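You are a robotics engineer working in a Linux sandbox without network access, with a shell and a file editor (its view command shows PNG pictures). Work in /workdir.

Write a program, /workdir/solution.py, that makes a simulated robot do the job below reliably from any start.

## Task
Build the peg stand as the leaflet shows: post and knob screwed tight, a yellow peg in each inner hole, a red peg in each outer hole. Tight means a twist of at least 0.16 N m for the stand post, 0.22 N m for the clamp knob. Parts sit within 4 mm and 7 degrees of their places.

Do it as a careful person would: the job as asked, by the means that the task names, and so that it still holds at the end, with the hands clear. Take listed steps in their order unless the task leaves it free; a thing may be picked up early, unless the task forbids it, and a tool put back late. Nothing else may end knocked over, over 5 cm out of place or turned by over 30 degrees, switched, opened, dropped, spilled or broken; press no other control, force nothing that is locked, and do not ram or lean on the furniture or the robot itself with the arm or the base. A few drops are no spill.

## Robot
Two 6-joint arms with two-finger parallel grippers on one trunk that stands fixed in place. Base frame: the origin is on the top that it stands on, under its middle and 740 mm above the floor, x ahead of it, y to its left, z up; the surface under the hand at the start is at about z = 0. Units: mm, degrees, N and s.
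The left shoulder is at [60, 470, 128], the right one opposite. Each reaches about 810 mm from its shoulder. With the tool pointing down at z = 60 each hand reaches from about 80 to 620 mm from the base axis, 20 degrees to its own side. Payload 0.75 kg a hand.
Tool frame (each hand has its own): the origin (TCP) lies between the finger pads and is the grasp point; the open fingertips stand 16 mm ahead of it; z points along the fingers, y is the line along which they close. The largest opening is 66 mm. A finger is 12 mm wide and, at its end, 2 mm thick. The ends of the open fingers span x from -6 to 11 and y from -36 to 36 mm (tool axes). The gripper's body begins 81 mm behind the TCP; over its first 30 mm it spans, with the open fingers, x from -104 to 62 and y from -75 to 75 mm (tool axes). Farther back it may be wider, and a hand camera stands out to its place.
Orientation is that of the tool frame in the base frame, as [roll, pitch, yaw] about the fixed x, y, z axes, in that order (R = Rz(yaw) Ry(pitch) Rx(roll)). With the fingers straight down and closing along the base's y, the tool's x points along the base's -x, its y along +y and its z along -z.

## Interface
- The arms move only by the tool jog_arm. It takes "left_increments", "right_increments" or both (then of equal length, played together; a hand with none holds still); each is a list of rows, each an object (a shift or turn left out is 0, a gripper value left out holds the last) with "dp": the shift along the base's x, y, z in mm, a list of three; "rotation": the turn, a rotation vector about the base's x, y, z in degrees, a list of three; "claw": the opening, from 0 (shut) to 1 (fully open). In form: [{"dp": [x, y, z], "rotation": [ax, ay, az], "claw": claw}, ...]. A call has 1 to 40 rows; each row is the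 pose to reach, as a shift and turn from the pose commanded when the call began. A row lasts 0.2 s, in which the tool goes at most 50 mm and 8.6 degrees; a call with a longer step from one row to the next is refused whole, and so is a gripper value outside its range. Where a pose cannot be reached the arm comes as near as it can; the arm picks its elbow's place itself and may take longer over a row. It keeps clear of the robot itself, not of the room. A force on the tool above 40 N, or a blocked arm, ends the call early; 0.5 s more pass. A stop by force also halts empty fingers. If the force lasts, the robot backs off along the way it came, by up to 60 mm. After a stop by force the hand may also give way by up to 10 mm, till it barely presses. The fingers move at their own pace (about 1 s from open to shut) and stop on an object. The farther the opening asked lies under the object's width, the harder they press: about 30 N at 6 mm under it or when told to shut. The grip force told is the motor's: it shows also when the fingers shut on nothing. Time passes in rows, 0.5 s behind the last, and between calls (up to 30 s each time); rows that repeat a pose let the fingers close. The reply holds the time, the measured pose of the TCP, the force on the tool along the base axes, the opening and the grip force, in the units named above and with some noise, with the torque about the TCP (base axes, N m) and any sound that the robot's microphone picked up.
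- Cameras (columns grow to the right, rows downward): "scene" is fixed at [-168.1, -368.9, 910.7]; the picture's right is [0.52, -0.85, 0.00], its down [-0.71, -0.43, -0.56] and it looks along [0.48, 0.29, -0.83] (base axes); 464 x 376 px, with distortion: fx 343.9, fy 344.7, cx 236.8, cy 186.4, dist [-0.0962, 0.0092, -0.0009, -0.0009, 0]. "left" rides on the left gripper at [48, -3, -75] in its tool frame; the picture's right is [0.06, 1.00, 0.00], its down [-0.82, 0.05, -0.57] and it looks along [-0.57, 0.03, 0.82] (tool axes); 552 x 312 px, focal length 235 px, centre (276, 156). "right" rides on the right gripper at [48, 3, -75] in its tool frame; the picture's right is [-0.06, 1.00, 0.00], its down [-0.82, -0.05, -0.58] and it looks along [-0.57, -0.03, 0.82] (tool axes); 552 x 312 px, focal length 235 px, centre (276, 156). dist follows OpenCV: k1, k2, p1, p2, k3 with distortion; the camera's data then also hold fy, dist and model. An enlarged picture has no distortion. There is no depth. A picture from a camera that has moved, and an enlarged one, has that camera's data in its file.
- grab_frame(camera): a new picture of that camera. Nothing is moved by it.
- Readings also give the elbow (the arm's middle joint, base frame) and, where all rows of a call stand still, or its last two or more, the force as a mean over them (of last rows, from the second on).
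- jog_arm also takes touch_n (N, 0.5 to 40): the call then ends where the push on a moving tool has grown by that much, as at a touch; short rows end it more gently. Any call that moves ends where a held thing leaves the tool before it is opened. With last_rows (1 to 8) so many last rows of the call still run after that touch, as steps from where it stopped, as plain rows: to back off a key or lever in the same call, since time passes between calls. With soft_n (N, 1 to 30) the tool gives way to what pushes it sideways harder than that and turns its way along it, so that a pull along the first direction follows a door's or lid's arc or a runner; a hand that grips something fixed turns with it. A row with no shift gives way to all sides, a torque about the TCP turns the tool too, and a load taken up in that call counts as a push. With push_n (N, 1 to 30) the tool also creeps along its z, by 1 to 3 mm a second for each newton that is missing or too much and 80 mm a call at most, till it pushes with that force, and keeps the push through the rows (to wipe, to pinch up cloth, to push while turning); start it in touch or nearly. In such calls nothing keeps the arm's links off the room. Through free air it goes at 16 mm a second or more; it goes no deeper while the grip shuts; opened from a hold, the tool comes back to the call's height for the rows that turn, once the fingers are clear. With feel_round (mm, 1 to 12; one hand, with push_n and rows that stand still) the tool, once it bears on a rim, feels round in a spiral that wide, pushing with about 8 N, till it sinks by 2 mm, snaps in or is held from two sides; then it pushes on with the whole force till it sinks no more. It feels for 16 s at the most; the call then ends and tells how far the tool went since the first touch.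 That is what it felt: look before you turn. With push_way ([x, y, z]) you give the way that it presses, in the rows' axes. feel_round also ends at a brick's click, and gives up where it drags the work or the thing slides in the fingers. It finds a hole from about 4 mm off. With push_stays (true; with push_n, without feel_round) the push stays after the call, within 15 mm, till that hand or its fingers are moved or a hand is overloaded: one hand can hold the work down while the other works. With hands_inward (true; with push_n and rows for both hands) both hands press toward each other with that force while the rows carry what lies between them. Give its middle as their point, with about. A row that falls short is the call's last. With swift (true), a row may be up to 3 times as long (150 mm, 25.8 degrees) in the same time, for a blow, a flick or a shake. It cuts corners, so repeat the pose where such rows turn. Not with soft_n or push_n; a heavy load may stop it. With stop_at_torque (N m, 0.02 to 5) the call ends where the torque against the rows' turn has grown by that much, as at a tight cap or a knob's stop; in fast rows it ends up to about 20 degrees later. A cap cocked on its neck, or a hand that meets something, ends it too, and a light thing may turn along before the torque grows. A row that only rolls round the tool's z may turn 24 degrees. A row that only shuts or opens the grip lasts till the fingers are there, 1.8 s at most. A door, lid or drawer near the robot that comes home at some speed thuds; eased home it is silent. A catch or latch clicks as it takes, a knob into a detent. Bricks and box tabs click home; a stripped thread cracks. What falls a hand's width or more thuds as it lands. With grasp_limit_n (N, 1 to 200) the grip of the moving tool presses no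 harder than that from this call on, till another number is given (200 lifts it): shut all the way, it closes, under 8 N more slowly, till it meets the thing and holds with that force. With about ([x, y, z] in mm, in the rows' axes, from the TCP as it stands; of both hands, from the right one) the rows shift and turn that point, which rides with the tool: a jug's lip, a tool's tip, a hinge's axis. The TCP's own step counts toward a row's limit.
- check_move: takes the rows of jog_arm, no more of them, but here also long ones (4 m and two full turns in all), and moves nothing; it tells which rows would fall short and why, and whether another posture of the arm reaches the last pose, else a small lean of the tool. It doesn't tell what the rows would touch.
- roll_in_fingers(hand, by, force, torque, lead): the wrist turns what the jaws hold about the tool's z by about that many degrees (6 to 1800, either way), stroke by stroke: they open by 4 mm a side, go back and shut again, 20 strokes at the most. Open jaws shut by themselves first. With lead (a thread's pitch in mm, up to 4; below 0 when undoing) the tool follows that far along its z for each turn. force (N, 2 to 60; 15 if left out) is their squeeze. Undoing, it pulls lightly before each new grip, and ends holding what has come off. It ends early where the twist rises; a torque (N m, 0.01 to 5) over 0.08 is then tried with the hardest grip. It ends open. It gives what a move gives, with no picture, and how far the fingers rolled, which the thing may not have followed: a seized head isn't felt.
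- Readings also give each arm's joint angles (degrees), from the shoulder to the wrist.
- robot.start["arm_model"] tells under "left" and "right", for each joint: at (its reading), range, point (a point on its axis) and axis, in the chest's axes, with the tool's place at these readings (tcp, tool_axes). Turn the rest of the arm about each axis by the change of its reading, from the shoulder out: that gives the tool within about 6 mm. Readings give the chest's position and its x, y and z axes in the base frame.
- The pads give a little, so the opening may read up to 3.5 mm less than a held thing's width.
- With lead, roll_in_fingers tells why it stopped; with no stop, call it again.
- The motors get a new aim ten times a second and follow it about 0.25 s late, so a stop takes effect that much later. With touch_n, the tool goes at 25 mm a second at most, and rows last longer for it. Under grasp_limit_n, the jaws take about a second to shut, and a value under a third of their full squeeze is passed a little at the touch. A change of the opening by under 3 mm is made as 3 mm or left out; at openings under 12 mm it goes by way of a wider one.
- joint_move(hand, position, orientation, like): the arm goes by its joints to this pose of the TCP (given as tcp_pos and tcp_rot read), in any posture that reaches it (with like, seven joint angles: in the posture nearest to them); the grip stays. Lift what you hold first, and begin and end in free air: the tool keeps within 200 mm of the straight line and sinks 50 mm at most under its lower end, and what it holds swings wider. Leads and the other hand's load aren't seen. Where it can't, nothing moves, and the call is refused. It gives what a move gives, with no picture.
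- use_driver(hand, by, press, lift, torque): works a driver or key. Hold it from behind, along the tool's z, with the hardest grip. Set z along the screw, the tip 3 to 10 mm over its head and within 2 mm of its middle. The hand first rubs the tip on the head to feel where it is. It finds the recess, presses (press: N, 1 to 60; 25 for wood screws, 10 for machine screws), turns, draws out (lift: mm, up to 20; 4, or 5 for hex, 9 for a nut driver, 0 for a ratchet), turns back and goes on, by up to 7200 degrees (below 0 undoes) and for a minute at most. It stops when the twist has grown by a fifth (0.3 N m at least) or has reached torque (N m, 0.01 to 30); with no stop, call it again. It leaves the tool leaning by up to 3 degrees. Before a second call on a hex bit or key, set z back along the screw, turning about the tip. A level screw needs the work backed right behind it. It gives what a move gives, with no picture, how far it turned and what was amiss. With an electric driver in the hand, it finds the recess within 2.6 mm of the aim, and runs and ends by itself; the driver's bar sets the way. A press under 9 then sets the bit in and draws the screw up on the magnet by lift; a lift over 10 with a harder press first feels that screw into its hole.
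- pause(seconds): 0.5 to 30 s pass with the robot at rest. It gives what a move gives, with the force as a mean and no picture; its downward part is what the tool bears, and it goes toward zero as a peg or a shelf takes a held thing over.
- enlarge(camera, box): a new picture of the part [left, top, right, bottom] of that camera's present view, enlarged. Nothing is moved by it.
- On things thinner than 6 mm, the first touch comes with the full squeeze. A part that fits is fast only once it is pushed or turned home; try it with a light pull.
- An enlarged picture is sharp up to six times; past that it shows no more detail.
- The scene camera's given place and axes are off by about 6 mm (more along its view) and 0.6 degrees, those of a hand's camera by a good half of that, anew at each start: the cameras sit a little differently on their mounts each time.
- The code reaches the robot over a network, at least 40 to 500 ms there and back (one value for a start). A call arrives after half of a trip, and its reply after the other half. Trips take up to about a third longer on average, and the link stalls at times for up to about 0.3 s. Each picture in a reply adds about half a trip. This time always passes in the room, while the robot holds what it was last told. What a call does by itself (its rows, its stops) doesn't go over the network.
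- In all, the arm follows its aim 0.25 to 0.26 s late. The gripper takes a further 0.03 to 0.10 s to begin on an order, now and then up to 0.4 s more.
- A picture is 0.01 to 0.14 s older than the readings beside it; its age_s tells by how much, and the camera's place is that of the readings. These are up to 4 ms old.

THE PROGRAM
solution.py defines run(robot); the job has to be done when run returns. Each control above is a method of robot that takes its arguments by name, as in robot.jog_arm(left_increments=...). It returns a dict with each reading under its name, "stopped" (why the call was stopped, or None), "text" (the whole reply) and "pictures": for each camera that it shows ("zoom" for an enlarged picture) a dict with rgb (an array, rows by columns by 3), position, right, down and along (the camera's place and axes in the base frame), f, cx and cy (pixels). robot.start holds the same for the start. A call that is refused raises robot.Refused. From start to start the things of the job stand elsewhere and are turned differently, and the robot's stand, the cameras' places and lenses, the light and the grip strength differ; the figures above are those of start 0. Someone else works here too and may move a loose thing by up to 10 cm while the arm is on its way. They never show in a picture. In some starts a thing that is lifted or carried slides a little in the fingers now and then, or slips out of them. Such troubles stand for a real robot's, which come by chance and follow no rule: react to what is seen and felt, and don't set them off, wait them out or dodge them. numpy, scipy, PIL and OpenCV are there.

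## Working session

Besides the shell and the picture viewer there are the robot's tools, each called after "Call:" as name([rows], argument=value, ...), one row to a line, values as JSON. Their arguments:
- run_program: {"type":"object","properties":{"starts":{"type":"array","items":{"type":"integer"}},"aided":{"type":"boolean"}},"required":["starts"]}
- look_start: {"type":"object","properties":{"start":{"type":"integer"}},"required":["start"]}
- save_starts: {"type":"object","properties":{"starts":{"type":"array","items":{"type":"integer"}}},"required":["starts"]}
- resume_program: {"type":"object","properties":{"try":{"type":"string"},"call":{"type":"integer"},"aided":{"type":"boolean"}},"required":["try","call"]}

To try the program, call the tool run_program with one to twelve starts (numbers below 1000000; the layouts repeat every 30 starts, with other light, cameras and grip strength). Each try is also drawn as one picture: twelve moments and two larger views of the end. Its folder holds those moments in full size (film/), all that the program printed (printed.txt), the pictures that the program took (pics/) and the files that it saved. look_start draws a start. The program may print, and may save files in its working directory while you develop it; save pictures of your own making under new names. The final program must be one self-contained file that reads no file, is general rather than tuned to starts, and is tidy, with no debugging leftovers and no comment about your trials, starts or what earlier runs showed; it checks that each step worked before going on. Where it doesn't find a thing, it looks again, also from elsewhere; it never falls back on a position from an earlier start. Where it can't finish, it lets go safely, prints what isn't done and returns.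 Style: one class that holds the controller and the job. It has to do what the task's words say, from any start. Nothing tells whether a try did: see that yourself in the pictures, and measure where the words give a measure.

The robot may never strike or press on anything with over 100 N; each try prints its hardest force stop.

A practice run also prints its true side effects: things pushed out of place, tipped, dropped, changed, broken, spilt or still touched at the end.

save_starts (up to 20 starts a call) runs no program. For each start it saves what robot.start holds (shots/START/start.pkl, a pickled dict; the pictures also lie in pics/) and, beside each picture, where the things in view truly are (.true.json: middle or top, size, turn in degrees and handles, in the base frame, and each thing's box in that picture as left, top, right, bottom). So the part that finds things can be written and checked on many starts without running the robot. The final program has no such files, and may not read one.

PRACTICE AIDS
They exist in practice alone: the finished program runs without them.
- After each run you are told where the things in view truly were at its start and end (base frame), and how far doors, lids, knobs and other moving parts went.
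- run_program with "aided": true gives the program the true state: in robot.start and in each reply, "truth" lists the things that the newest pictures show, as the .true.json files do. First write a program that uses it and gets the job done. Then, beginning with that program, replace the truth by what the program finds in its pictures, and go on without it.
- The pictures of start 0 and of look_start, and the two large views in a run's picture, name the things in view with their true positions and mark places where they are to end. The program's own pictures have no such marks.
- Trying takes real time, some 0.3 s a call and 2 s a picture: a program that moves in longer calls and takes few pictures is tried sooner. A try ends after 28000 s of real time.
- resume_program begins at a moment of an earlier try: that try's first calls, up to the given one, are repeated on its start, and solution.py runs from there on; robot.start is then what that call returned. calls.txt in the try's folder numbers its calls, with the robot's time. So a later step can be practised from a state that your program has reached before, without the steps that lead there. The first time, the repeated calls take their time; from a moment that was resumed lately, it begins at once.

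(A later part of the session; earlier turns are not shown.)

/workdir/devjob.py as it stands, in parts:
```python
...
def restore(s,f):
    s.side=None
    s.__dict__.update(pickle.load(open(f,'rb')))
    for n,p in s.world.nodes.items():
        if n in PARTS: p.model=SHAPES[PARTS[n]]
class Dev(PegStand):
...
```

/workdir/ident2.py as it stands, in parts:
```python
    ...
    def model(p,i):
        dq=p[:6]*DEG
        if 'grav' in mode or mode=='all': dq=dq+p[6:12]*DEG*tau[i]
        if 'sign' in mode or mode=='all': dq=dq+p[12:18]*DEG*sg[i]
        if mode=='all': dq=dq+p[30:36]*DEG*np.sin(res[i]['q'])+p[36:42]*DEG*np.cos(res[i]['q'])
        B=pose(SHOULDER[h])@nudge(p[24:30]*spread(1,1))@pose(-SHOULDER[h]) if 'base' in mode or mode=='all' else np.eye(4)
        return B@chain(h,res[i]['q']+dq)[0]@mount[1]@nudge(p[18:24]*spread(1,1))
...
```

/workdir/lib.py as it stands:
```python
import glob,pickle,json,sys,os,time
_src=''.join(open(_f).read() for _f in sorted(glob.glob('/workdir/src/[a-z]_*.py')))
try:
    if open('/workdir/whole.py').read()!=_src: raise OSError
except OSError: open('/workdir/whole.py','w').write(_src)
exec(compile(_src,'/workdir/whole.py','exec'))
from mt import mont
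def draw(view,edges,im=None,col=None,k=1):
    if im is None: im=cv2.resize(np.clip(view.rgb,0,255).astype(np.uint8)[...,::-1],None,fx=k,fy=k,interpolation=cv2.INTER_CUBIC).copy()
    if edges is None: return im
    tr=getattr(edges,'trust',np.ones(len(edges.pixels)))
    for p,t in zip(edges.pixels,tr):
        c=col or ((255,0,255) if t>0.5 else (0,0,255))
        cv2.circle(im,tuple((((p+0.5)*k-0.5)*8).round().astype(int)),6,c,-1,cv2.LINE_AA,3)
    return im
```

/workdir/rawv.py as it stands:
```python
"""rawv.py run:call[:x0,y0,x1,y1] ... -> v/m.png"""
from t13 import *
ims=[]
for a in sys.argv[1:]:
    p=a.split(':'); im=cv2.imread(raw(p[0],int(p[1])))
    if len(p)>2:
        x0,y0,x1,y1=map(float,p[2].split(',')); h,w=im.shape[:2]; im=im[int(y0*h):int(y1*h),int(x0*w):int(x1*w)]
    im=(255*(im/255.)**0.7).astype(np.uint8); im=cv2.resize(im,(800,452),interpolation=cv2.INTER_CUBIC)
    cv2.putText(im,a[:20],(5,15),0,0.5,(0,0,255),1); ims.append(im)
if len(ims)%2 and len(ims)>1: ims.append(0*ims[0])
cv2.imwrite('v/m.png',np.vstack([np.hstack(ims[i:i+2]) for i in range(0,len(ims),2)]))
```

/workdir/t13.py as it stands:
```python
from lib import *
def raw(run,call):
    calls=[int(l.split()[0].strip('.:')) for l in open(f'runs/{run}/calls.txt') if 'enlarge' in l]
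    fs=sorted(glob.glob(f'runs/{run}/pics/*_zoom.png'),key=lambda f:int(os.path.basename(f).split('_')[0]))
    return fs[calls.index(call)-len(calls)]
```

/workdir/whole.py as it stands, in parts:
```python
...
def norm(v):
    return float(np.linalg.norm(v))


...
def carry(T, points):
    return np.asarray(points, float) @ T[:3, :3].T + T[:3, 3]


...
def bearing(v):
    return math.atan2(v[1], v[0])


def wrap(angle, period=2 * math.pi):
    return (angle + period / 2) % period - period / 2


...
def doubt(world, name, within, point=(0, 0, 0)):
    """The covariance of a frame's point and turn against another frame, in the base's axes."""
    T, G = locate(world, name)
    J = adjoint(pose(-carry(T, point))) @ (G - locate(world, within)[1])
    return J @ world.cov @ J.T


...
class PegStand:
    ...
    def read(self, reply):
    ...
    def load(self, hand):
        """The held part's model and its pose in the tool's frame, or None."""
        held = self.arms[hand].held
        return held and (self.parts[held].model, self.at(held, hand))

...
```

```bash
cd /workdir; grep -E "EXP|INSERT|TROUBLE" runs/037_start60/log.txt | sed -E 's/ [0-9]+s\]/]/; s/EXP //' | cut -c1-150 | head -62
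```

```text
[530] INSERT yellow 2 right arm 2 0 cost 0.0
[546] tilt 48.25
[555] 0 2 0 0 38(-1.7 4.3) 28(0.1 3.8) 16(-0.2 3.7) 9(4.0 6.3)! 5(5.0 5.8)! 5(5.2 7.1)!
[563] 0 0 0 0 38(-1.3 3.2) 26(-0.5 3.2) 15(-0.2 3.8) 8(3.3 6.5) 5(5.1 8.1)! 5(5.1 7.4)! 5(5.0 5.7)!
[571] 0 -2 0 0 39(1.0 4.5) 28(-0.5 3.0) 17(0.3 3.3) 9(2.7 5.6) 5(5.0 7.8)! 5(5.0 5.9)! 5(4.6 3.7)!
[579] 1.5 2 0 0 38(-1.9 4.7) 24(-2.8 4.7) 13(-0.5 6.3) 5(3.3 8.5) 5(4.8 8.4)! 5(4.6 9.7)! 5(5.0 7.7)!
[588] 1.5 0 0 0 40(-2.4 3.8) 25(-4.2 3.7) 10(-4.0 6.0) 5(4.8 9.8)! 5(5.1 7.9)! 5(5.1 9.1)!
[595] 1.5 -2 0 0 30(-5.5 4.4) 16(-2.4 4.1) 7(1.8 6.9) 5(5.3 8.6)! 5(5.4 6.8)! 5(5.3 8.4)!
[603] 0 0 2 0 39(-0.1 4.9) 28(-0.5 3.7) 16(-0.9 2.5) 7(1.8 6.5) 5(5.2 7.4)! 6(5.7 2.8)! 6(5.7 7.6)!
[611] 0 0 0 2 39(-0.6 4.0) 26(-1.6 3.5) 15(-0.2 4.0) 6(1.9 6.0) 6(5.7 5.7)! 6(5.6 7.2)! 6(5.7 4.8)!
[620] 1.5 0 2 0 39(-2.0 4.6) 24(-3.9 4.0) 10(-3.7 6.9) 5(4.6 9.2)! 5(4.6 8.7)! 5(4.5 9.6)!
[627] 1.5 0 0 2 38(-0.8 3.7) 24(-3.6 3.5) 10(-2.2 7.1) 5(5.2 8.7)! 5(5.1 8.3)! 6(5.6 7.8)!
[636] 1.5 -1 0 0 36(-1.6 4.5) 23(-2.3 4.0) 9(-3.1 6.7) 5(4.6 8.7)! 5(4.6 7.8)! 5(4.9 6.1)!
[648] TROUBLE the yellow 2 does not sit in its place ['fit_part', 'insert', 'insert', 'check_seat']
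[664] INSERT yellow 2 left arm 2 0 cost 0.0
[679] tilt 50.63
[687] 0 2 0 0 38(-1.5 3.3) 27(-0.4 4.1) 15(-0.7 4.1) 9(4.6 8.0)! 2(1.7 6.7)
[693] 0 0 0 0 38(-0.1 3.0) 25(-1.7 2.2) 12(-1.9 3.5) 5(3.9 5.9) 3(2.5 6.4)
[701] 0 -2 0 0 39(0.0 3.3) 26(-1.5 2.8) 14(-1.0 3.6) 6(2.7 5.6) 4(4.4 6.2)! 3(3.2 4.4) 2(2.4 4.8)
[708] 1.5 2 0 0 36(-2.1 3.7) 24(-1.6 3.2) 15(2.0 7.7) 7(2.9 6.9) 4(3.6 7.0) 3(2.5 7.4)
[716] 1.5 0 0 0 37(-2.5 3.0) 23(-2.7 3.4) 11(-1.0 5.1) 3(3.0 6.7) 2(2.2 5.8)
[721] 1.5 -2 0 0 33(-5.8 3.1) 17(-5.0 4.0) 5(-1.4 5.7) 1(1.5 8.0)
[726] 0 0 2 0 35(-0.8 2.6) 21(-2.8 2.7) 10(0.3 6.2) 2(1.7 5.3)
[732] 0 0 0 2 39(0.1 2.6) 28(-0.2 3.7) 16(-1.1 3.7) 11(5.8 8.9)! 3(3.0 6.1)
[739] 1.5 0 2 0 34(-3.8 4.8) 21(-2.5 2.9) 11(1.1 7.6) 3(2.6 6.4)
[743] 1.5 0 0 2 32(-8.7 4.0) 15(-5.5 8.5) 2(-2.3 8.5)
[750] 1.5 -1 0 0 37(-2.4 2.8) 24(-2.4 3.6) 10(-2.5 4.9) 1(1.2 6.1)
[765] INSERT yellow 3 right arm 4 0 cost 0.0
[783] tilt 30.24
[793] 0 2 0 0 40(-0.1 4.5) 30(0.8 4.2) 21(1.7 2.5) 11(1.7 4.8) 6(6.1 6.6)! 6(5.8 8.0)! 6(6.1 4.3)!
[801] 0 0 0 0 39(-0.4 5.1) 27(-0.7 5.4) 17(1.0 4.3) 10(3.9 5.8) 6(6.1 7.7)! 6(5.7 6.9)! 6(5.8 8.0)!
[809] 0 -2 0 0 39(0.4 4.1) 29(0.6 5.4) 21(2.8 3.5) 12(1.9 4.4) 6(5.6 6.8)! 6(6.0 6.9)! 6(5.7 6.8)!
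[817] 1.5 2 0 0 40(0.2 4.2) 29(-0.1 4.5) 16(-1.5 3.4) 6(1.1 8.1) 6(5.9 10.6)! 6(5.6 10.2)! 6(5.6 10.7)!
[827] 1.5 0 0 0 39(-1.0 4.5) 27(-0.4 4.7) 15(-1.4 3.6) 6(2.1 8.8) 6(5.6 10.9)! 6(5.6 10.0)! 5(5.4 10.3)!
[835] 1.5 -2 0 0 39(0.0 5.0) 29(1.1 4.5) 17(-1.1 4.2) 6(-0.0 6.5) 5(5.3 9.9)! 5(5.2 9.3)! 5(5.3 10.3)!
[843] 0 0 2 0 39(0.6 5.0) 29(1.8 4.3) 20(1.5 4.7) 12(2.9 3.8) 7(6.0 5.7)! 6(5.8 6.9)! 6(5.7 6.0)!
[851] 0 0 0 2 40(0.8 4.2) 30(0.8 4.3) 20(0.9 4.3) 10(1.2 4.2) 6(6.4 6.4)! 6(6.1 7.3)! 6(5.9 6.9)!
[861] 1.5 0 2 0 40(-0.0 5.1) 29(0.3 4.2) 18(-0.4 4.4) 8(0.8 4.7) 5(5.3 10.0)! 5(5.1 9.4)! 5(5.2 8.6)!
[869] 1.5 0 0 2 39(-0.5 4.2) 28(0.5 4.7) 17(-0.4 3.8) 6(0.3 6.0) 6(5.6 10.5)! 5(5.5 10.9)! 5(5.3 11.0)!
[879] 1.5 -1 0 0 41(-0.5 5.0) 29(-0.5 4.9) 15(-3.0 2.9) 5(0.5 6.8) 5(4.5 9.8)! 4(4.4 10.1)! 4(4.4 10.1)!
[892] TROUBLE the yellow 3 does not sit in its place ['fit_part', 'insert', 'insert', 'check_seat']
[904] INSERT yellow 3 left arm 3 0 cost 0.0
[920] tilt 49.27
[932] 0 2 0 0 35(-1.9 4.0) 23(-1.1 3.3) 11(-0.3 4.5) 4(3.7 5.9) 3(3.5 7.1) 3(3.4 8.2) 3(3.4 8.4) 4(3.7 4.6) 3(3.4 7.0)
[942] 0 0 0 0 37(-0.7 4.7) 24(-1.8 3.1) 11(-1.8 3.4) 3(3.0 7.0) 3(3.2 5.3) 3(3.1 2.1) 4(3.5 5.3) 3(3.3 6.6) 3(3.4 4.8)
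[952] 0 -2 0 0 39(-0.2 3.7) 26(-1.4 3.6) 13(-2.5 3.5) 3(1.2 6.3) 3(3.1 3.5) 3(3.1 3.5) 3(3.0 1.7) 3(3.1 7.3) 3(3.2 5.4)
[962] 1.5 2 0 0 34(-5.1 4.7) 20(-2.3 2.8) 8(-1.6 5.7) 3(3.1 8.8) 4(3.8 8.4) 4(3.6 8.0) 4(3.6 9.2) 4(3.8 6.0) 4(3.8 6.4)
[969] 1.5 0 0 0 38(-1.8 3.6) 24(-3.5 3.3) 12(-0.9 6.9) 3(2.3 8.5)
[974] 1.5 -2 0 0 36(-2.2 3.5) 22(-3.0 3.5) 9(-1.6 6.0) 3(2.9 5.3)
[984] 0 0 2 0 38(-0.4 3.9) 29(1.4 3.3) 17(-1.0 3.2) 7(1.4 5.4) 3(3.0 6.6) 3(3.5 3.0) 3(3.5 6.7) 4(3.6 4.6) 4(3.6 5.7)
[994] 0 0 0 2 36(-0.5 3.5) 25(0.1 3.3) 14(-0.6 3.8) 6(2.9 6.1) 4(3.8 6.9) 4(3.6 5.7) 4(3.6 6.4) 4(3.6 6.0) 4(3.5 4.6)
[1002] 1.5 0 2 0 40(1.5 3.7) 28(-1.5 4.1) 15(-1.9 4.5) 6(2.1 6.5) 2(2.5 6.5)
[1007] 1.5 0 0 2 37(-1.9 4.5) 24(-2.1 3.6) 12(-1.5 5.4) 3(2.0 6.8)
[1015] 1.5 -1 0 0 39(1.4 3.2) 25(-2.4 4.5) 14(-0.3 4.7) 6(3.4 5.9) 2(2.4 6.2)
[1032] INSERT yellow 1 right arm 4 0 cost 0.0
[1052] tilt 40.41
[1059] 0 2 0 0 42(2.8 5.2) 39(8.1 7.7)! 37(8.9 8.1)! 34(7.6 7.4)!
[1063] 0 0 0 0 40(6.9 4.7)! 39(10.1 6.0)! 38(10.4 5.9)!
[1067] 0 -2 0 0 46(7.2 4.1)! 44(9.1 4.5)! 43(10.5 6.8)!
[1071] 1.5 2 0 0 46(7.3 5.6)! 44(9.1 6.2)! 42(9.0 7.2)!
[1080] 1.5 0 0 0 47(2.0 4.8) 39(2.9 6.8) 33(4.6 7.4)! 26(4.3 7.3)! 18(2.6 7.2) 11(4.4 7.6)!
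[1084] 1.5 -2 0 0 41(6.2 5.3)! 38(7.9 6.9)! 35(8.0 6.9)!
```

```bash
cd /workdir && grep -E "EXP|INSERT|TROUBLE" runs/037_start60/log.txt | sed -E 's/ [0-9]+s\]/]/; s/EXP //' | cut -c1-130 | tail -n +63 | awk '/tilt|INSERT|TROUBLE/ || NR%2==0'; ./lg 037_start60 540 648 170 | grep -E "true" | sed -E 's/err .* dtilt [-0-9.]+//; s/sd .*//; s/ [0-9]+s\]/]/'
```

```text
[1095] 0 0 0 2 47(1.5 4.8) 37(0.4 4.3) 27(1.6 4.1) 24(7.8 6.3)! 21(7.6 7.3)! 16(6.7 8.2)!
[1105] 1.5 0 0 2 46(5.8 7.5)! 42(7.1 8.0)! 39(7.8 7.2)!
[1134] INSERT yellow 4 right arm 1 0 cost 0.0
[1151] tilt 39.3
[1161] 0 2 0 0 38(-0.6 3.8) 26(-1.1 3.6) 14(-0.9 2.8) 7(3.9 7.1) 5(4.9 6.8)! 5(4.8 7.7)! 5(4.6 8.1)!
[1175] 0 -2 0 0 39(-0.2 4.0) 27(-0.5 3.2) 16(-0.5 4.0) 9(4.3 6.1)! 5(4.8 7.8)! 5(4.6 6.3)!
[1193] 1.5 0 0 0 38(-2.4 5.1) 26(-0.9 3.0) 12(-2.6 5.8) 5(3.5 8.8) 4(4.5 10.0)! 4(4.3 9.5)! 4(4.3 9.7)!
[1207] 0 0 2 0 38(-1.4 5.0) 26(-1.1 4.2) 15(0.0 3.7) 8(4.2 6.9)! 5(4.9 8.0)! 5(4.9 8.1)!
[1224] 1.5 0 2 0 38(-2.4 4.5) 24(-2.3 4.7) 16(3.3 9.3) 16(10.9 14.3)! 16(10.8 11.5)! 5(-0.3 7.9) 4(4.4 10.3)!
[1240] 1.5 -1 0 0 38(0.3 4.3) 28(1.1 3.6) 15(-2.3 3.9) 8(4.6 8.4)! 5(4.7 8.5)! 5(4.7 8.4)!
[1253] TROUBLE the yellow 4 does not sit in its place ['fit_part', 'insert', 'insert', 'check_seat']
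[1267] INSERT yellow 4 right arm 1 0 cost 0.0
[1284] tilt 43.02
[1290] 0 2 0 0 46(7.8 5.5)! 45(9.8 5.9)! 44(10.0 6.0)!
[1298] 0 -2 0 0 47(7.0 5.0)! 46(10.6 6.2)! 46(10.3 6.9)!
[1308] 1.5 0 0 0 47(7.0 5.3)! 45(9.1 7.4)! 43(9.2 6.8)!
[1316] 0 0 2 0 45(7.8 4.5)! 44(10.1 6.7)! 43(10.3 5.9)!
[1326] 1.5 0 2 0 48(7.2 5.8)! 46(9.6 6.0)! 44(8.4 6.3)!
[1336] 1.5 -1 0 0 47(6.9 6.0)! 45(8.7 5.9)! 41(7.5 5.8)!
[1353] INSERT red 2 right arm 3 0 cost 0.0
[1370] tilt 47.05
[1381] 0 0 0 0 38(6.0 5.6)! 37(10.3 6.0)! 37(11.1 5.8)!
[1389] 1.5 2 0 0 45(4.0 5.8)! 44(10.5 7.5)! 44(10.9 7.2)!
[1399] 1.5 -2 0 0 43(6.2 5.1)! 41(9.0 6.2)! 41(10.7 6.9)!
[1407] 0 0 0 2 45(4.8 5.5)! 44(9.8 6.2)! 44(10.9 6.7)!
[1417] 1.5 0 0 2 43(5.0 5.3)! 42(10.1 6.5)! 41(10.3 7.7)!
[1437] TROUBLE the red 2 is not where it was ['fit_part', 'insert', 'insert', 'check_seat', 'lose']
[540] yellow 2 true [225. 37. 314.] tilt 2 yaw -164 
[540] arm 2 true [228. 38. 252.] tilt 1 yaw 123  | tip [2.7 3. 72.1] lean [0.4 0.1] 
[544] yellow 2 true [229. 36. 289.] tilt 2 yaw -163 
[544] arm 2 true [228. 38. 252.] tilt 1 yaw 123  | tip [0.2 -0.5 46.8] lean [-0.4 0.1] 
[546] yellow 2 true [230. 36. 262.] tilt 2 yaw -163 
[546] arm 2 true [228. 38. 252.] tilt 1 yaw 123  | tip [-0.9 -0.5 18.6] lean [0.1 -0.1] 
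[548] yellow 2 true [230. 37. 288.] tilt 2 yaw -164 
[548] arm 2 true [228. 38. 252.] tilt 1 yaw 123  | tip [-0. -1.3 45.6] lean [-0.1 -0.1] 
[581] yellow 2 true [228. 37. 290.] tilt 3 yaw -163 
[581] arm 2 true [227. 38. 252.] tilt 1 yaw 123  | tip [1.8 -0. 48.] lean [-0.1 -0.1] 
[613] yellow 2 true [230. 36. 288.] tilt 3 yaw -164 
[613] arm 2 true [228. 39. 252.] tilt 1 yaw 122  | tip [-1.5 -0.6 45.7] lean [0.2 0.3] 
[629] yellow 2 true [229. 37. 290.] tilt 3 yaw -165 
[629] arm 2 true [229. 39. 252.] tilt 1 yaw 121  | tip [-0.3 0.5 47.5] lean [0.4 -0.2] 
[637] yellow 2 true [230. 36. 247.] tilt 2 yaw -165 
[637] arm 2 true [228. 39. 251.] tilt 2 yaw 122  | tip [-2. -1.1 4.3] lean [-0.4 0.4] 
[640] yellow 2 true [228. 34. 248.] tilt 1 yaw -162 
[640] arm 2 true [226. 37. 252.] tilt 1 yaw 124  | tip [-0.5 -0.2 5.4] lean [-0.9 0.] 
[645] yellow 2 true [228. 34. 248.] tilt 1 yaw -162 
[645] arm 2 true [226. 37. 252.] tilt 1 yaw 124  | tip [0.6 -0.2 5.3] lean [-0.9 1.] 
[648] yellow 2 true [228. 34. 248.] tilt 1 yaw -162 
[648] arm 2 true [226. 37. 252.] tilt 1 yaw 124  | tip [0.5 -0.5 5.1] lean [-0.3 1.8] 
```

```bash
cd /workdir && grep -E "PICK|slip" runs/037_start60/log.txt | cut -c1-120; for c in 751 880 1016 1241; do ./lg 037_start60 $c $((c+4)) | grep true | sed -E 's/err .* dtilt [-0-9.]+//; s/sd .*//; s/ [0-9]+s\]/]/'; done; rm -f v/m.png; python rawv.py 037_start60:637:0.25,0.2,0.75,0.7 037_start60:751:0.25,0.2,0.75,0.7 037_start60:880:0.25,0.2,0.75,0.7 037_start60:1241:0.25,0.2,0.75,0.7; ls v/m.png
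```

```text
[514 0s] PICK yellow 2 right cost 0.1 w 25 T [-5.4  0.  75.5] tilt 50
[530 1119s]   picked, slip [ 8.3 -3.  -1.2] [ -2.4   2.6 152.5]
[649 1365s] PICK yellow 2 left cost 0.0 w 25 T [-5.4  0.  75.5] tilt 50
[664 1400s]   picked, slip [-0.3  0.7  2.8] [-0.8 -0.1  0.5]
[754 1582s] PICK yellow 3 right cost 0.0 w 25 T [-3.5  0.  77.1] tilt 30
[765 1604s]   picked, slip [-0.2 -3.2 -1.7] [ 1.  -0.1 46.5]
[893 1867s] PICK yellow 3 left cost 0.0 w 25 T [-5.4  0.  75.5] tilt 50
[904 1892s]   picked, slip [4.  7.9 1.2] [   3.2    1.  -104.1]
[1019 2124s] PICK yellow 1 right cost 0.0 w 25 T [-4.5  0.  76.4] tilt 40
[1032 2155s]   picked, slip [ 8.7 -1.5  0.4] [   5.2   -1.1 -179.6]
[1120 2324s] PICK yellow 4 right cost 0.0 w 25 T [-4.5  0.  76.4] tilt 40
[1134 2356s]   picked, slip [3.1 3.7 0.7] [  0.3   1.4 -61.1]
[1254 2604s] PICK yellow 4 right cost 0.1 w 25 T [-4.5  0.  76.4] tilt 40
[1267 2632s]   picked, slip [-1.3 -1.   2.1] [  0.8   0.3 -15.4]
[1340 2762s] PICK red 2 right cost 0.1 w 25 T [-5.4  0.  75.5] tilt 50
[1353 2791s]   picked, slip [10.5 -1.8 -1.2] [   4.4    0.5 -179.2]
[751] yellow 2 true [230. 35. 243.] tilt 2 yaw -164 
[751] arm 2 true [227. 38. 251.] tilt 2 yaw 121  | tip [-0.8 -1.6 0.6] lean [0.6 -0.1] 
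[754] yellow 2 true [229. 35. 244.] tilt 2 yaw -164 
[754] arm 2 true [227. 38. 252.] tilt 2 yaw 121  | tip [0.2 0.7 0.7] lean [-0.3 -1.6] 
[880] yellow 3 true [203. -68. 248.] tilt 1 yaw -65 
[880] arm 4 true [200. -69. 251.] tilt 2 yaw -149  | tip [-0.9 2.7 4.2] lean [0.3 0.3] 
[883] yellow 3 true [204. -69. 248.] tilt 2 yaw -65 
[883] arm 4 true [200. -71. 252.] tilt 2 yaw -148  | tip [0.7 0.8 5.5] lean [-1.2 0.3] 
[1016] yellow 3 true [334. 7. 244.] tilt 3 yaw -45 
[1016] arm 3 true [337. 10. 251.] tilt 2 yaw 29  | tip [-0.8 -0.7 2.2] lean [0.8 0.4] 
[1019] yellow 3 true [333. 8. 244.] tilt 3 yaw -45 
[1019] arm 3 true [336. 10. 252.] tilt 1 yaw 29  | tip [-1.4 -1. 1.4] lean [2.7 1.3] 
[1241] yellow 4 true [307. -92. 247.] tilt 2 yaw 31 
[1241] arm 1 true [309. -95. 252.] tilt 2 yaw -58  | tip [-0.6 0.9 4.5] lean [0.3 -1.1] 
[1244] yellow 4 true [306. -93. 247.] tilt 2 yaw 30 
[1244] arm 1 true [307. -96. 252.] tilt 1 yaw -60  | tip [0.3 0.5 4.6] lean [0.7 -0.7] 
v/m.png
```

View /workdir/v/m.png

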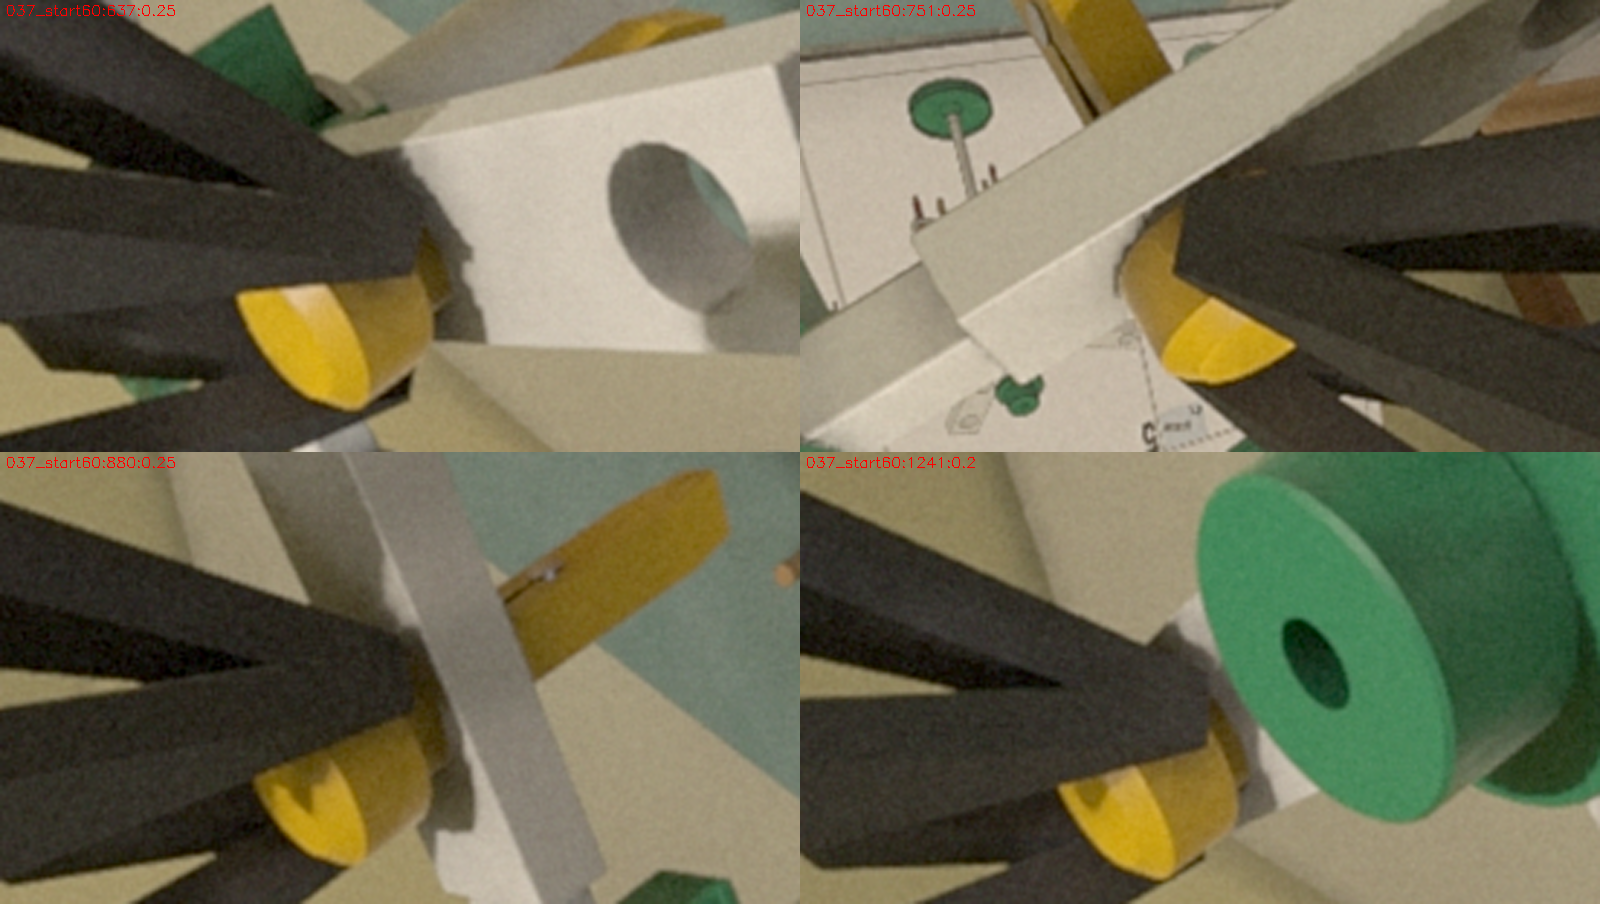

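```bash
cd /workdir && cat > t21.py <<'E'
from devjob import *
import re
for r in sorted(glob.glob('runs/036_*')):
    st=pickle.load(open(r+'/start.pkl','rb')); tr=[t for t in st['truth'] if 'hanging' in t['name']]
    for ck in ('01','11'):
        s=Dev.__new__(Dev); restore(s,f'{r}/ck_{ck}.pkl'); out=[]
        for n in s.parts:
            if PARTS[n] in('red','yellow'):
                T=s.at(n); t=min(tr,key=lambda t:norm(t['centre']-carry(T,s.parts[n].model.middle)))
                out.append('%4.0f/%.0f'%(wrap(bearing(T[:3,0])-t['yaw']*DEG,math.pi)/DEG,math.sqrt(doubt(s.world,n,'mat',np.zeros(3))[5,5])/DEG))
        print(r[-2:],' '.join(out))
ys=set()
for f in sorted(glob.glob('shots/*/pics/*scene*.true.json')):
    d=json.load(open(f)); d=d if isinstance(d,list) else d['things']
    b=[t['yaw'] for t in d if 'board' in t['name']]
    if b: ys|={(round(wrap((t['yaw']-b[0])*DEG,2*math.pi)/DEG),t['tilt']) for t in d if 'hanging' in t['name']}
print(sorted(ys))
E
python t21.py; sed -n 125,190p src/b_shape.py
```

```text
        block(-36, 36, -36, 36, -235, -135)]
FINGERTIP = np.array([2.0, 0.0, 16.0])
HAND_EXTREMES = np.array([(0, -75, -76, 1), (0, 75, -76, 1), (-104, 0, -76, 1), (62, 0, -61, 1), (2, 0, 16.5, 1)])
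FOREARM_BODY, UPPER_ARM_BODY = body([block(-36, 36, -36, 36, -20, 300)]), body([block(-40, 50, -40, 40, -40, 330)])
FOREARM_BODY.skin = skin(FOREARM_BODY.solids, 15.0)
TRUNK = body([np.vstack([ring(45, 0, 12), ring(45, 500, 12, (-60, 0))]),
              *(np.vstack([ring(95, 0, 12, (60, y)), ring(70, 170, 12, (60, y))]) for y in (-470, 470))])
TRUNK.skin = skin(TRUNK.solids, 20.0)
MAT_TOP, CELL, ELBOW_RADIUS = 8.0, 30.0, 55.0

# The workplace in the frame of the mat: what is fixed on the mat, what stands round it, and the walls.
MAT_SIZE, TABLE_SIZE = np.array([170.5, 380.5]), np.array([410.0, 680.0])
MAT = shape((-1, 0.3, 0.3), blocks=[block(*np.outer(MAT_SIZE, (-1, 1)).flat, 0, MAT_TOP - 0.5)], slack=1.5)
RAILS = [shape(WOOD, blocks=[block(-150, 69.5, y - 5, y + 5, MAT_TOP, 29.5)], slack=1.0) for y in (202, 278.5)]
RACKS = [shape(WOOD, blocks=[block(x - 15, x + 15, -354, -172, MAT_TOP, 54)], slack=1.0) for x in (-57.7, -122.5)]
CHOCK = body([block(55, 65, -170, -160, MAT_TOP, 24)])
LEAFLET = body([np.array([(x, y, z) for x, z in ((185, 0), (245, 285), (400, 285), (400, 0)) for y in (-10, 420)], float)])
CLOTH = body([block(-140, 90, 440, 650, 0, 120)])
FURNITURE = np.vstack([*(skin(model.solids, 6) for model in (*RAILS, *RACKS, CHOCK)), skin(LEAFLET.solids + CLOTH.solids, 20),
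                       MAT.points[MAT.points[:, 2] > 7][::6]])


def taper(opening, side, sections):
    """A piece of one finger in the tool's frame, from its cross sections {z: (x range, y range past the opening)}."""
    return np.array([[sections[z][0][i], side * (opening / 2 + sections[z][1][j]), z]
                     for i in (0, 1) for j in (0, 1) for z in sections])


@functools.lru_cache(maxsize=None)
def gripper(opening):
    """The models of a hand at this opening: its fingers' ends with their edges, the rest, and all of it."""
    tip, middle, root = ((-3.0, 7.0), (-0.1, 1.55)), ((-24, 19), (5.8, 28.5)), ((-28, 26), (3, 40))
    fingers = [taper(opening, side, {-44: middle, 16: tip}) for side in (1, -1)]
    tips = [shape(BLACK, blocks=[finger]) for finger in fingers]
    for model in tips:
        shown = model.points[:, 2] > -25
        model.points, model.ways = model.points[shown], model.ways[shown]
    roots = [taper(opening, side, {-81: root, -42: (middle[0], root[1])}) for side in (1, -1)]
    return Record(tips=tips, ends=body(fingers), bulk=body(roots + PALM), fingers=body(fingers + roots),
                  body=body(fingers + roots + PALM))


@functools.lru_cache(maxsize=None)
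def gripper_skin(opening):
    return skin(gripper(opening).body.solids, 10.0)


def ground(points):
    """The height of the mat or the table under points in the mat's frame."""
    return MAT_TOP * (np.abs(points[..., :2]) < MAT_SIZE).all(-1)


def cloud(points):
    """Points sorted into cells, so that the far ones can be passed over."""
    cells = np.floor(points / CELL).astype(int)
    _, first, cell = np.unique(cells @ [1, 1000, 1000000], return_index=True, return_inverse=True)
    return Record(points=points, cell=cell, centres=(cells[first] + 0.5) * CELL)


def gap_to(planes, T, obstacles, limit):
    """The clearance, up to a limit, between solids at T and a cloud."""
    back = inverse(T)
    near = clearance(planes, carry(back, obstacles.centres)) < limit + 0.87 * CELL
    if not near.any():
        return limit
    return min(limit, float(clearance(planes, carry(back, obstacles.points[near[obstacles.cell]])).min()))Traceback (most recent call last):
  File "/workdir/t21.py", line 4, in <module>
    st=pickle.load(open(r+'/start.pkl','rb')); tr=[t for t in st['truth'] if 'hanging' in t['name']]
                   ~~~~^^^^^^^^^^^^^^^^^^^^^
FileNotFoundError: [Errno 2] No such file or directory: 'runs/036_start60/start.pkl'
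```

```bash
cd /workdir && python - <<'E'
import re
s=open('t21.py').read()
s=re.sub(r"    st=pickle.*\n","",s)
s=s.replace("T=s.at(n); t=min(tr,key=lambda t:norm(t['centre']-carry(T,s.parts[n].model.middle)))","T=s.at(n,'mat')").replace("-t['yaw']*DEG,math.pi",",math.pi")
open('t21.py','w').write(s)
E
python t21.py
```

```text
60   -0/1   -0/1    0/1   -0/1    0/1    0/1   -0/1   -0/1
60   -0/1   -0/1   -1/1   -0/1    0/1   -0/1   -0/1   -0/1
64   -0/1   -0/1    0/1   -0/1   -0/1   -0/1    0/1   -0/1
64   -0/1    0/1   -1/1   -0/1    1/1   -0/1    1/1   -0/1
68    0/1    0/1    0/1   -0/1   -0/1    0/1   -0/1   -0/1
68    0/1    0/1    0/1    0/1    0/1    0/1    0/1    1/1
71    0/1   -0/1    0/1    0/1    0/1    0/1    0/1   -0/1
71    0/1   -1/1   -0/1    0/1   -1/1   -0/1    0/1   -0/1
72    0/1   -0/1    0/1   -0/1    0/1    0/1   -0/1   -0/1
72   -0/1   -0/1   -0/1   -2/1    0/1    0/1    0/1   -0/1
73    0/1   -0/1    0/1   -0/1    0/1    0/1   -0/1    0/1
73   -0/1   -0/1   -0/1   -0/1   -0/1    0/1   -0/1    0/1
75   -0/1    0/1    0/1   -0/1    0/1   -0/1   -0/1    0/1
75   -0/1   -1/1    0/1    0/1    0/1    0/1   -0/1    1/1
76    0/1   -0/1   -0/1   -0/1   -0/1    0/1    0/1   -0/1
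76   -0/1    0/1    0/1   -0/1    0/1    1/1    0/1    0/1
77   -0/1   -0/1    0/1   -0/1   -0/1    0/1    0/1    0/1
77   -0/1   -2/1   -1/1   -0/1    0/1    0/1   -0/1   -0/1
82    0/1    0/1   -0/1   -0/1   -0/1    0/1   -0/1   -0/1
82   -0/1   -0/1   -0/1   -0/1    1/1   -0/1    0/1    0/1
[(0, 0)]
```

```bash
cd /workdir && ./lg 036_start60 588 588 | head -1;  ./lg 037_start60 1112 1120 | grep -E "see|tip" | cut -c1-170; echo; ./lg 036_start68 445 474 130 | grep -v -E "jaws" | sed -E 's/ [0-9]+s\]/]/'
```

```text
[588 1232s] see r f485 chi 6 post:74 hub:82 knob:86 y3:72 arm2:83 arm3:83 arm4:87 mat [68]
[1112 2307s] see l f460 chi 16 foot:85 post:82 hub:77 knob:84 y1:80 r2:81 arm1:80 arm4:63 mat [88]
[1112 2307s] arm 4 true [199. -70. 250.] tilt 3 yaw -149 err [-10.6 -3.2 1.2] dtilt -0.8 | tip [-0.3 0.4 43.4] lean [2. 2.4] sd [0.7 0.6 0.3]
[1115 2311s] see l f449 chi 9 foot:85 post:84 hub:76 knob:87 y1:39 r2:85 arm1:82 arm4:37 mat [79]
[1115 2311s] arm 4 true [200. -70. 252.] tilt 2 yaw -149 err [-8.2 -4.5 1.4] dtilt -1.0 | tip [0. 0. 0.] lean [0. -0.] sd [2.4 2.4 4.]
[1120 2324s] see l f478 chi 6 y1:59 r1:79 r3:87 arm4:85 mat [23, 83, 70]
[1120 2324s] arm 4 true [200. -70. 252.] tilt 2 yaw -149 err [-9.8 -3.3 -0.4] dtilt -0.4 | tip [-3.3 1.9 2.1] lean [2.1 -0.7] sd [0.3 1. 0.6]

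[445] see r f488 chi 10 hub:86 knob:82 arm1:86 arm2:88 arm3:82 arm4:87 mat []
[445] knob true [257. 91. 278.] tilt 0 yaw 73 err [0.6 -1.4 0.3] dtilt 0.9
[445] post true [257. 91. 157.] tilt 0 yaw -94 err [2.2 -2.7 0.6] dtilt 0.5 | tip [0.9 1.4 0.1] lean [-0.6 -0.9] sd [0.8 0.8 
[445] STEP slide_stand ('right', 480)
[447] travel r park [-8.1 -23.5 99.6 1.1 104.1 -10.5] calls 2 miss 5.1 cpu 0.1
[451] <jog_arm> None left hand out of reach, approached as far as the arm can: row 2 (row 2: the arm would meet the robot's b
[451] TROUBLE the left arm was held up on its way ['slide_stand', 'approach_foot', 'travel', 'travel']
[452] see s f670 chi 7 foot:74 post:84 hub:79 knob:85 y1:85 y2:84 y3:85 y4:81 r2:82 r3:83 r4:83 arm1:87 arm2:82 arm3:88 arm4:
[452] STEP slide_stand ('right', 480)
[459] travel l approach_foot [-93.5 17.6 110.8 62.7 74.4 56.5] calls 6 miss 2.0 cpu 0.9
[460] see l f293 chi 3 foot:85 post:89 mat [81, 88]
[460] foot true [257. 91. 28.] tilt 0 yaw -71 err [3.7 -4.1 -0.] dtilt 0.0
[462] glide l [30.3 0.6 -17.7] err [1.1 0.7 0.6] [-0.1 -0.1 0.4] F [-0.9 -2.3 2.5] 
[463] see l f261 chi 1 foot:87 post:87 mat [88]
[463] foot true [257. 91. 28.] tilt 0 yaw -71 err [3.8 -4.2 -0.] dtilt 0.0
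[464] glide l [15.8 -0.5 -11.1] err [-0.7 -0.5 -0.2] [0.1 0. 0.3] F [0.3 -2.6 2.5] 
[466] glide l [5.9 -124.6 2.] err [6.7 7.8 -2.7] [1. 0.1 1.1] F [-2.2 21.3 -1.9] push
[467] glide l [-6.7 -7.8 2.7] err [6.2 5.7 -2.6] [0.7 0. 0.8] F [0.5 15.9 -1.4] push
[468] glide l [-6.2 -5.7 2.6] err [5.9 4.8 -2.6] [0.6 0. 0.7] F [2.3 11.1 -1.2] push
[469] glide l [-5.9 -4.8 2.6] err [5.7 4.2 -2.7] [0.5 0. 0.4] F [3.7 6.5 -5.9] push
[470] glide l [0. 0. 0.] err [-0. -0.2 0.1] [0. 0. -0.] F [-1.2 -8.4 -0.3] 
[472] glide l [-46.5 -1.1 29.3] err [-1. -0.5 -0.8] [0.3 0.2 -0.4] F [0.4 1.1 -4.3] 
[473] see s f672 chi 14 post:75 hub:79 knob:84 y3:80 y4:79 r1:79 r2:75 r4:78 arm1:88 arm2:85 arm3:88 arm4:86 mat [87, 86, 88,
[474] see l f289 chi 9 foot:86 post:89 r1:74 mat [69, 69]
[474] foot true [269. -30. 28.] tilt 0 yaw -74 err [2.1 -2.6 -0.1] dtilt 0.0
[474] STEP fit_part ('yellow',)
[474] PICK yellow 3 right cost 0.1 w 25 T [-4.5 0. 72.4] tilt 40
```

```bash
cd /workdir && grep -E "^\[451" runs/036_start68/log.txt | cut -c1-400 | head -1; ./lg 036_start68 475 560 150 | grep -v -E "jaws|glide" | sed -E 's/ [0-9]+s\]/]/; s/sd .*//; s/mat \[.*//; s/calls.*//' | head -48
```

```text
[451 839s]   <jog_arm> None left hand out of reach, approached as far as the arm can: row 2 (row 2: the arm would meet the robot's body; short by 4.0 mm and 7.0 degrees)
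[480] travel l park [7.7 -24.8 100.4 1.1 105.4 9.4] 
[483] travel r pick [19.5 4.5 115. 41.4 74.5 -119.2] 
[484] see r f543 chi 10 foot:72 y2:75 y3:80 r1:77 r2:79 r3:76 
[484] yellow 3 true [297. -209. 46.] tilt 0 yaw -90 err [1. -3.7 -0.1] dtilt 1.9
[486] see r f438 chi 6 foot:70 y2:78 y3:78 r1:79 r2:80 r3:79 
[486] yellow 3 true [297. -209. 46.] tilt 0 yaw -90 err [0.7 -3.1 -0.2] dtilt 1.6
[490] see r f368 chi 7 foot:78 y2:81 y3:78 r1:82 r3:81 r4:89 
[490] yellow 3 true [297. -210. 107.] tilt 1 yaw -90 err [-0.2 -1.1 -0.8] dtilt 0.4
[490] picked, slip [6.5 -4.6 0.1] [-1.4 2.6 119.]
[490] INSERT yellow 3 right arm 4 0 cost 0.0
[493] travel r insert [71.7 12.9 55.9 -1.8 71.3 0.] 
[494] see r f364 chi 6 y3:80 arm1:70 arm4:89 
[494] yellow 3 true [237. 35. 325.] tilt 0 yaw -140 err [2.7 -2.6 0.1] dtilt 0.5
[496] travel l watch [-77.5 -25.6 115. 26.4 37.5 -88.8] 
[497] see l f461 chi 17 foot:86 post:84 hub:86 knob:82 y3:81 arm1:83 arm2:87 arm3:85 arm4:85 
[497] yellow 3 true [236. 35. 325.] tilt 0 yaw -140 err [2.7 -3.8 0.9] dtilt 0.5
[497] arm 4 true [235. 41. 252.] tilt 1 yaw 115 err [2.5 -3.8 -0.6] dtilt 0.7 | tip [-3.2 1. 83.1] lean [-2. -0.2] 
[499] see r f616 chi 4 y3:81 arm4:86 
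[500] see l f461 chi 5 foot:87 post:85 hub:85 knob:81 y3:80 arm1:80 arm2:87 arm3:85 arm4:85 
[500] yellow 3 true [236. 41. 319.] tilt 2 yaw -140 err [2. -4.4 0.2] dtilt 0.0
[500] arm 4 true [235. 41. 252.] tilt 1 yaw 115 err [2.7 -4.1 -0.6] dtilt 0.7 | tip [1.2 -1.3 76.5] lean [-0.1 0.8] 
[504] see l f461 chi 2 foot:86 post:84 hub:86 knob:80 y3:80 arm1:84 arm2:87 arm3:83 arm4:86 
[504] yellow 3 true [235. 38. 292.] tilt 2 yaw -140 err [1.9 -3.7 0.5] dtilt -0.7
[504] arm 4 true [235. 41. 252.] tilt 1 yaw 115 err [2.7 -4. -0.6] dtilt 0.7 | tip [0.5 1.5 49.8] lean [-0.4 0.] 
[506] see l f461 chi 5 foot:84 post:85 hub:85 knob:77 y3:80 arm1:88 arm3:79 arm4:86 
[506] yellow 3 true [237. 38. 265.] tilt 2 yaw -140 err [2.7 -3.5 0.8] dtilt -0.8
[506] arm 4 true [235. 41. 252.] tilt 1 yaw 115 err [2.4 -3.9 -0.4] dtilt 0.7 | tip [0.2 -1.2 22.9] lean [-0.7 0.2] 
[509] see l f452 chi 13 foot:85 post:85 hub:85 knob:83 y3:86 arm1:87 arm2:85 arm3:83 arm4:86 
[509] yellow 3 true [237. 38. 246.] tilt 2 yaw -145 err [3.2 -4.3 0.3] dtilt -1.4
[509] arm 4 true [235. 41. 252.] tilt 2 yaw 115 err [2.5 -3.9 -0.5] dtilt -0.1 | tip [0.3 -0.7 3.4] lean [-1.2 -0.5] 
[513] travel l watch [-44.8 -18.1 107.9 -47.4 54.3 123.7] 
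[514] see l f452 chi 18 post:80 hub:84 knob:84 y1:88 y2:82 y3:85 r3:82 arm1:79 arm2:82 arm3:87 arm4:82 
[514] yellow 3 true [237. 38. 246.] tilt 2 yaw -145 err [2.4 -4.5 -0.2] dtilt -0.7
[514] arm 4 true [235. 41. 252.] tilt 2 yaw 115 err [2.5 -3.6 -1.1] dtilt -0.5 | tip [-0.3 -0.6 3.5] lean [-0.6 0.7] 
[516] travel l watch [-36.2 18. 64.6 -57.8 102.2 150.1] 
[517] see l f461 chi 6 knob:85 y3:86 arm3:86 arm4:84 
[517] yellow 3 true [237. 38. 246.] tilt 2 yaw -145 err [1.4 -4.3 -0.2] dtilt 0.1
[517] arm 4 true [235. 41. 252.] tilt 2 yaw 115 err [2.5 -3.7 -0.7] dtilt -0.7 | tip [-0.3 -0.3 3.2] lean [0.3 1.3] 
[517] TROUBLE the yellow 3 does not sit in its place ['fit_part', 'insert', 'insert', 'check_seat']
[518] see s f677 chi 11 foot:75 post:87 hub:78 knob:83 y2:82 y3:75 y4:81 r1:72 r2:79 r3:83 r4:80 arm1:84 arm3:85 arm4:84 
[518] STEP fit_part ('yellow',)
[518] PICK yellow 3 left cost 0.0 w 25 T [-5.4 0. 71.5] tilt 50
[519] travel r park [-7.9 -23.7 99.8 1. 104. -10.3] 
[524] travel l pick [-66.1 -18.2 107. -3.3 40.6 8.2] 
[525] see l f539 chi 13 knob:83 y3:83 y4:86 r3:85 r4:85 arm1:86 arm3:87 arm4:86 
[525] yellow 3 true [237. 38. 246.] tilt 2 yaw -145 err [3. -4.9 -0.3] dtilt -1.2
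[527] see l f422 chi 5 knob:85 y3:84 y4:85 arm1:87 arm3:88 arm4:80 
[527] yellow 3 true [237. 38. 246.] tilt 2 yaw -145 err [2.6 -4.5 0.1] dtilt -1.3
```

```bash
cd /workdir && ./lg 036_start68 528 548 150 | sed -E 's/ [0-9]+s\]/]/; s/sd .*//; s/mat \[.*//; s/calls.*//' | head -30; echo; ./lg 036_start77 470 510 150 | grep -E "true|travel|<"| sed -E 's/ [0-9]+s\]/]/; s/sd .*//; s/mat \[.*//; s/calls.*//' | head -24
```

```text
[528] glide l [5. -14.3 -12.2] err [-1.5 0.6 0.3] [-0.4 0.2 -0.1] F [-3.1 5.9 -3.] 
[529] glide l [1.5 -0.6 -0.3] err [0.9 -0.1 -0.2] [0.1 0.4 0.5] F [-3.7 5.5 -3.9] 
[530] jaws l 0 -> 25.9 33.2
[531] glide l [0. 0. 60.] err [1.3 1. -25.9] [3.6 1.4 0.1] F [-4.4 9.7 -20.3] 
[532] see l f351 chi 0 knob:46 y3:17 y4:11 r3:15 r4:10 arm1:34 arm3:23 arm4:17 
[532] yellow 3 true [239. 46. 281.] tilt 16 yaw -150 err [3.1 -9. -1.7] dtilt -12.2
[533] see l f352 chi 1 y3:60 y4:11 r3:16 r4:11 arm1:32 arm3:22 arm4:11 
[533] yellow 3 true [239. 46. 281.] tilt 16 yaw -150 err [2.7 -3.6 0.] dtilt -0.5
[533] picked, slip [0.3 2.1 -1.5] [-12. 0.2 -16.3]
[533] INSERT yellow 3 left arm 4 0 cost 0.1
[535] travel l insert [-58.6 -12.6 100. -35.2 38.3 42.] 
[536] see l f342 chi 4 knob:31 y3:60 arm1:21 arm2:34 arm3:32 
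[536] yellow 3 true [238. 44. 319.] tilt 19 yaw -162 err [2. -6.1 -1.3] dtilt -18.2
[537] jaws r 66 -> 65.9 0.1
[539] travel r watch [91. 8.7 69.7 -39.3 77.9 58.4] 
[540] see r f476 chi 0 hub:21 knob:10 y3:30 arm1:24 arm3:16 arm4:29 
[540] yellow 3 true [238. 58. 342.] tilt 27 yaw -161 err [3.8 -14.3 -0.5] dtilt -23.1
[540] arm 4 true [253. 4. 252.] tilt 1 yaw -85 err [-14.7 33.8 1.4] dtilt -1.0 | tip [5. -4.6 97.] lean [3.6 -1.6] 
[541] see l f344 chi 1 knob:22 y3:66 
[541] yellow 3 true [238. 58. 342.] tilt 27 yaw -161 err [3.1 -14.5 -3.1] dtilt -23.8
[542] see r f478 chi 0 hub:23 knob:11 y3:36 arm1:25 arm3:16 arm4:27 
[542] yellow 3 true [238. 58. 342.] tilt 27 yaw -161 err [3.1 -14.5 -3.1] dtilt -23.8
[542] arm 4 true [253. 4. 252.] tilt 1 yaw -85 err [-14.7 33.8 1.4] dtilt -1.0 | tip [5.7 -3.9 94.3] lean [2.7 -1.6] 
[543] see l f356 chi 0 knob:22 y3:66 
[543] yellow 3 true [238. 58. 342.] tilt 27 yaw -161 err [3.3 -16.6 -3.3] dtilt -22.3
[544] jaws r 66 -> 65.9 0.0
[546] travel r watch [51.8 5.8 73.4 37.8 72.9 -57.7] 
[547] see r f473 chi 5 knob:32 y3:32 arm1:62 arm4:23 
[547] yellow 3 true [238. 58. 342.] tilt 27 yaw -161 err [3.5 -16.4 -3.2] dtilt -22.3
[547] arm 4 true [253. 4. 252.] tilt 1 yaw -85 err [-11.5 37.9 0.7] dtilt -0.4 | tip [-0.1 0.8 94.9] lean [4. -2.1] 

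[475] <jog_arm> None left hand out of reach, approached as far as the arm can: row 7 (row 7: the arm would meet the robot's body; short by 11.0 m
[477] foot true [238. 0. 28.] tilt 0 yaw -118 err [0.4 0.5 -0.1] dtilt 0.0
[482] travel l park [8.2 -23.9 99.5 -2. 105.2 9.2] 
[486] travel r pick [37.5 1.4 118.9 46.9 62.7 -105.6] 
[487] yellow 3 true [234. -121. 46.] tilt 0 yaw -91 err [0.1 0.2 -0.7] dtilt 1.5
[489] yellow 3 true [234. -121. 46.] tilt 0 yaw -91 err [-0.6 1.1 -1.] dtilt 1.4
[493] yellow 3 true [233. -122. 104.] tilt 1 yaw -91 err [-0.4 1.8 -0.7] dtilt 0.2
[497] travel r insert [63.4 -1.1 74.3 -6. 69.1 9.3] 
[498] yellow 3 true [284. -61. 329.] tilt 1 yaw -158 err [1.5 2. -0.9] dtilt -0.4
[500] travel l watch [-69.5 0.8 78.9 6.4 55.3 -10.6] 
[501] yellow 3 true [284. -61. 329.] tilt 1 yaw -158 err [0.5 1.1 0.1] dtilt 0.2
[501] arm 4 true [209. 76. 252.] tilt 1 yaw -112 err [65.5 -134.3 4.3] dtilt 2.0 | tip [12.1 8.7 81.] lean [2.6 0.6] 
[502] yellow 3 true [284. -61. 329.] tilt 1 yaw -158 err [0.7 1.3 -0.6] dtilt -0.6
[503] yellow 3 true [284. -61. 329.] tilt 1 yaw -158 err [0.5 1. 0.3] dtilt 0.3
[503] arm 4 true [209. 76. 252.] tilt 1 yaw -112 err [65.4 -134.4 3.8] dtilt 1.5 | tip [12. 8.8 81.7] lean [2.3 0.2] 
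[504] yellow 3 true [284. -61. 329.] tilt 1 yaw -158 err [0.5 1. -0.3] dtilt -0.7
[509] travel l watch [-40.8 23.8 55.9 -58.9 86.1 107.] 
[510] yellow 3 true [284. -61. 329.] tilt 1 yaw -158 err [0.3 0.7 -0.3] dtilt -0.6
[510] arm 4 true [209. 76. 252.] tilt 1 yaw -112 err [74.5 -136.7 1.4] dtilt -1.0 | tip [3.5 0.6 84.1] lean [0.2 0.3] 
```

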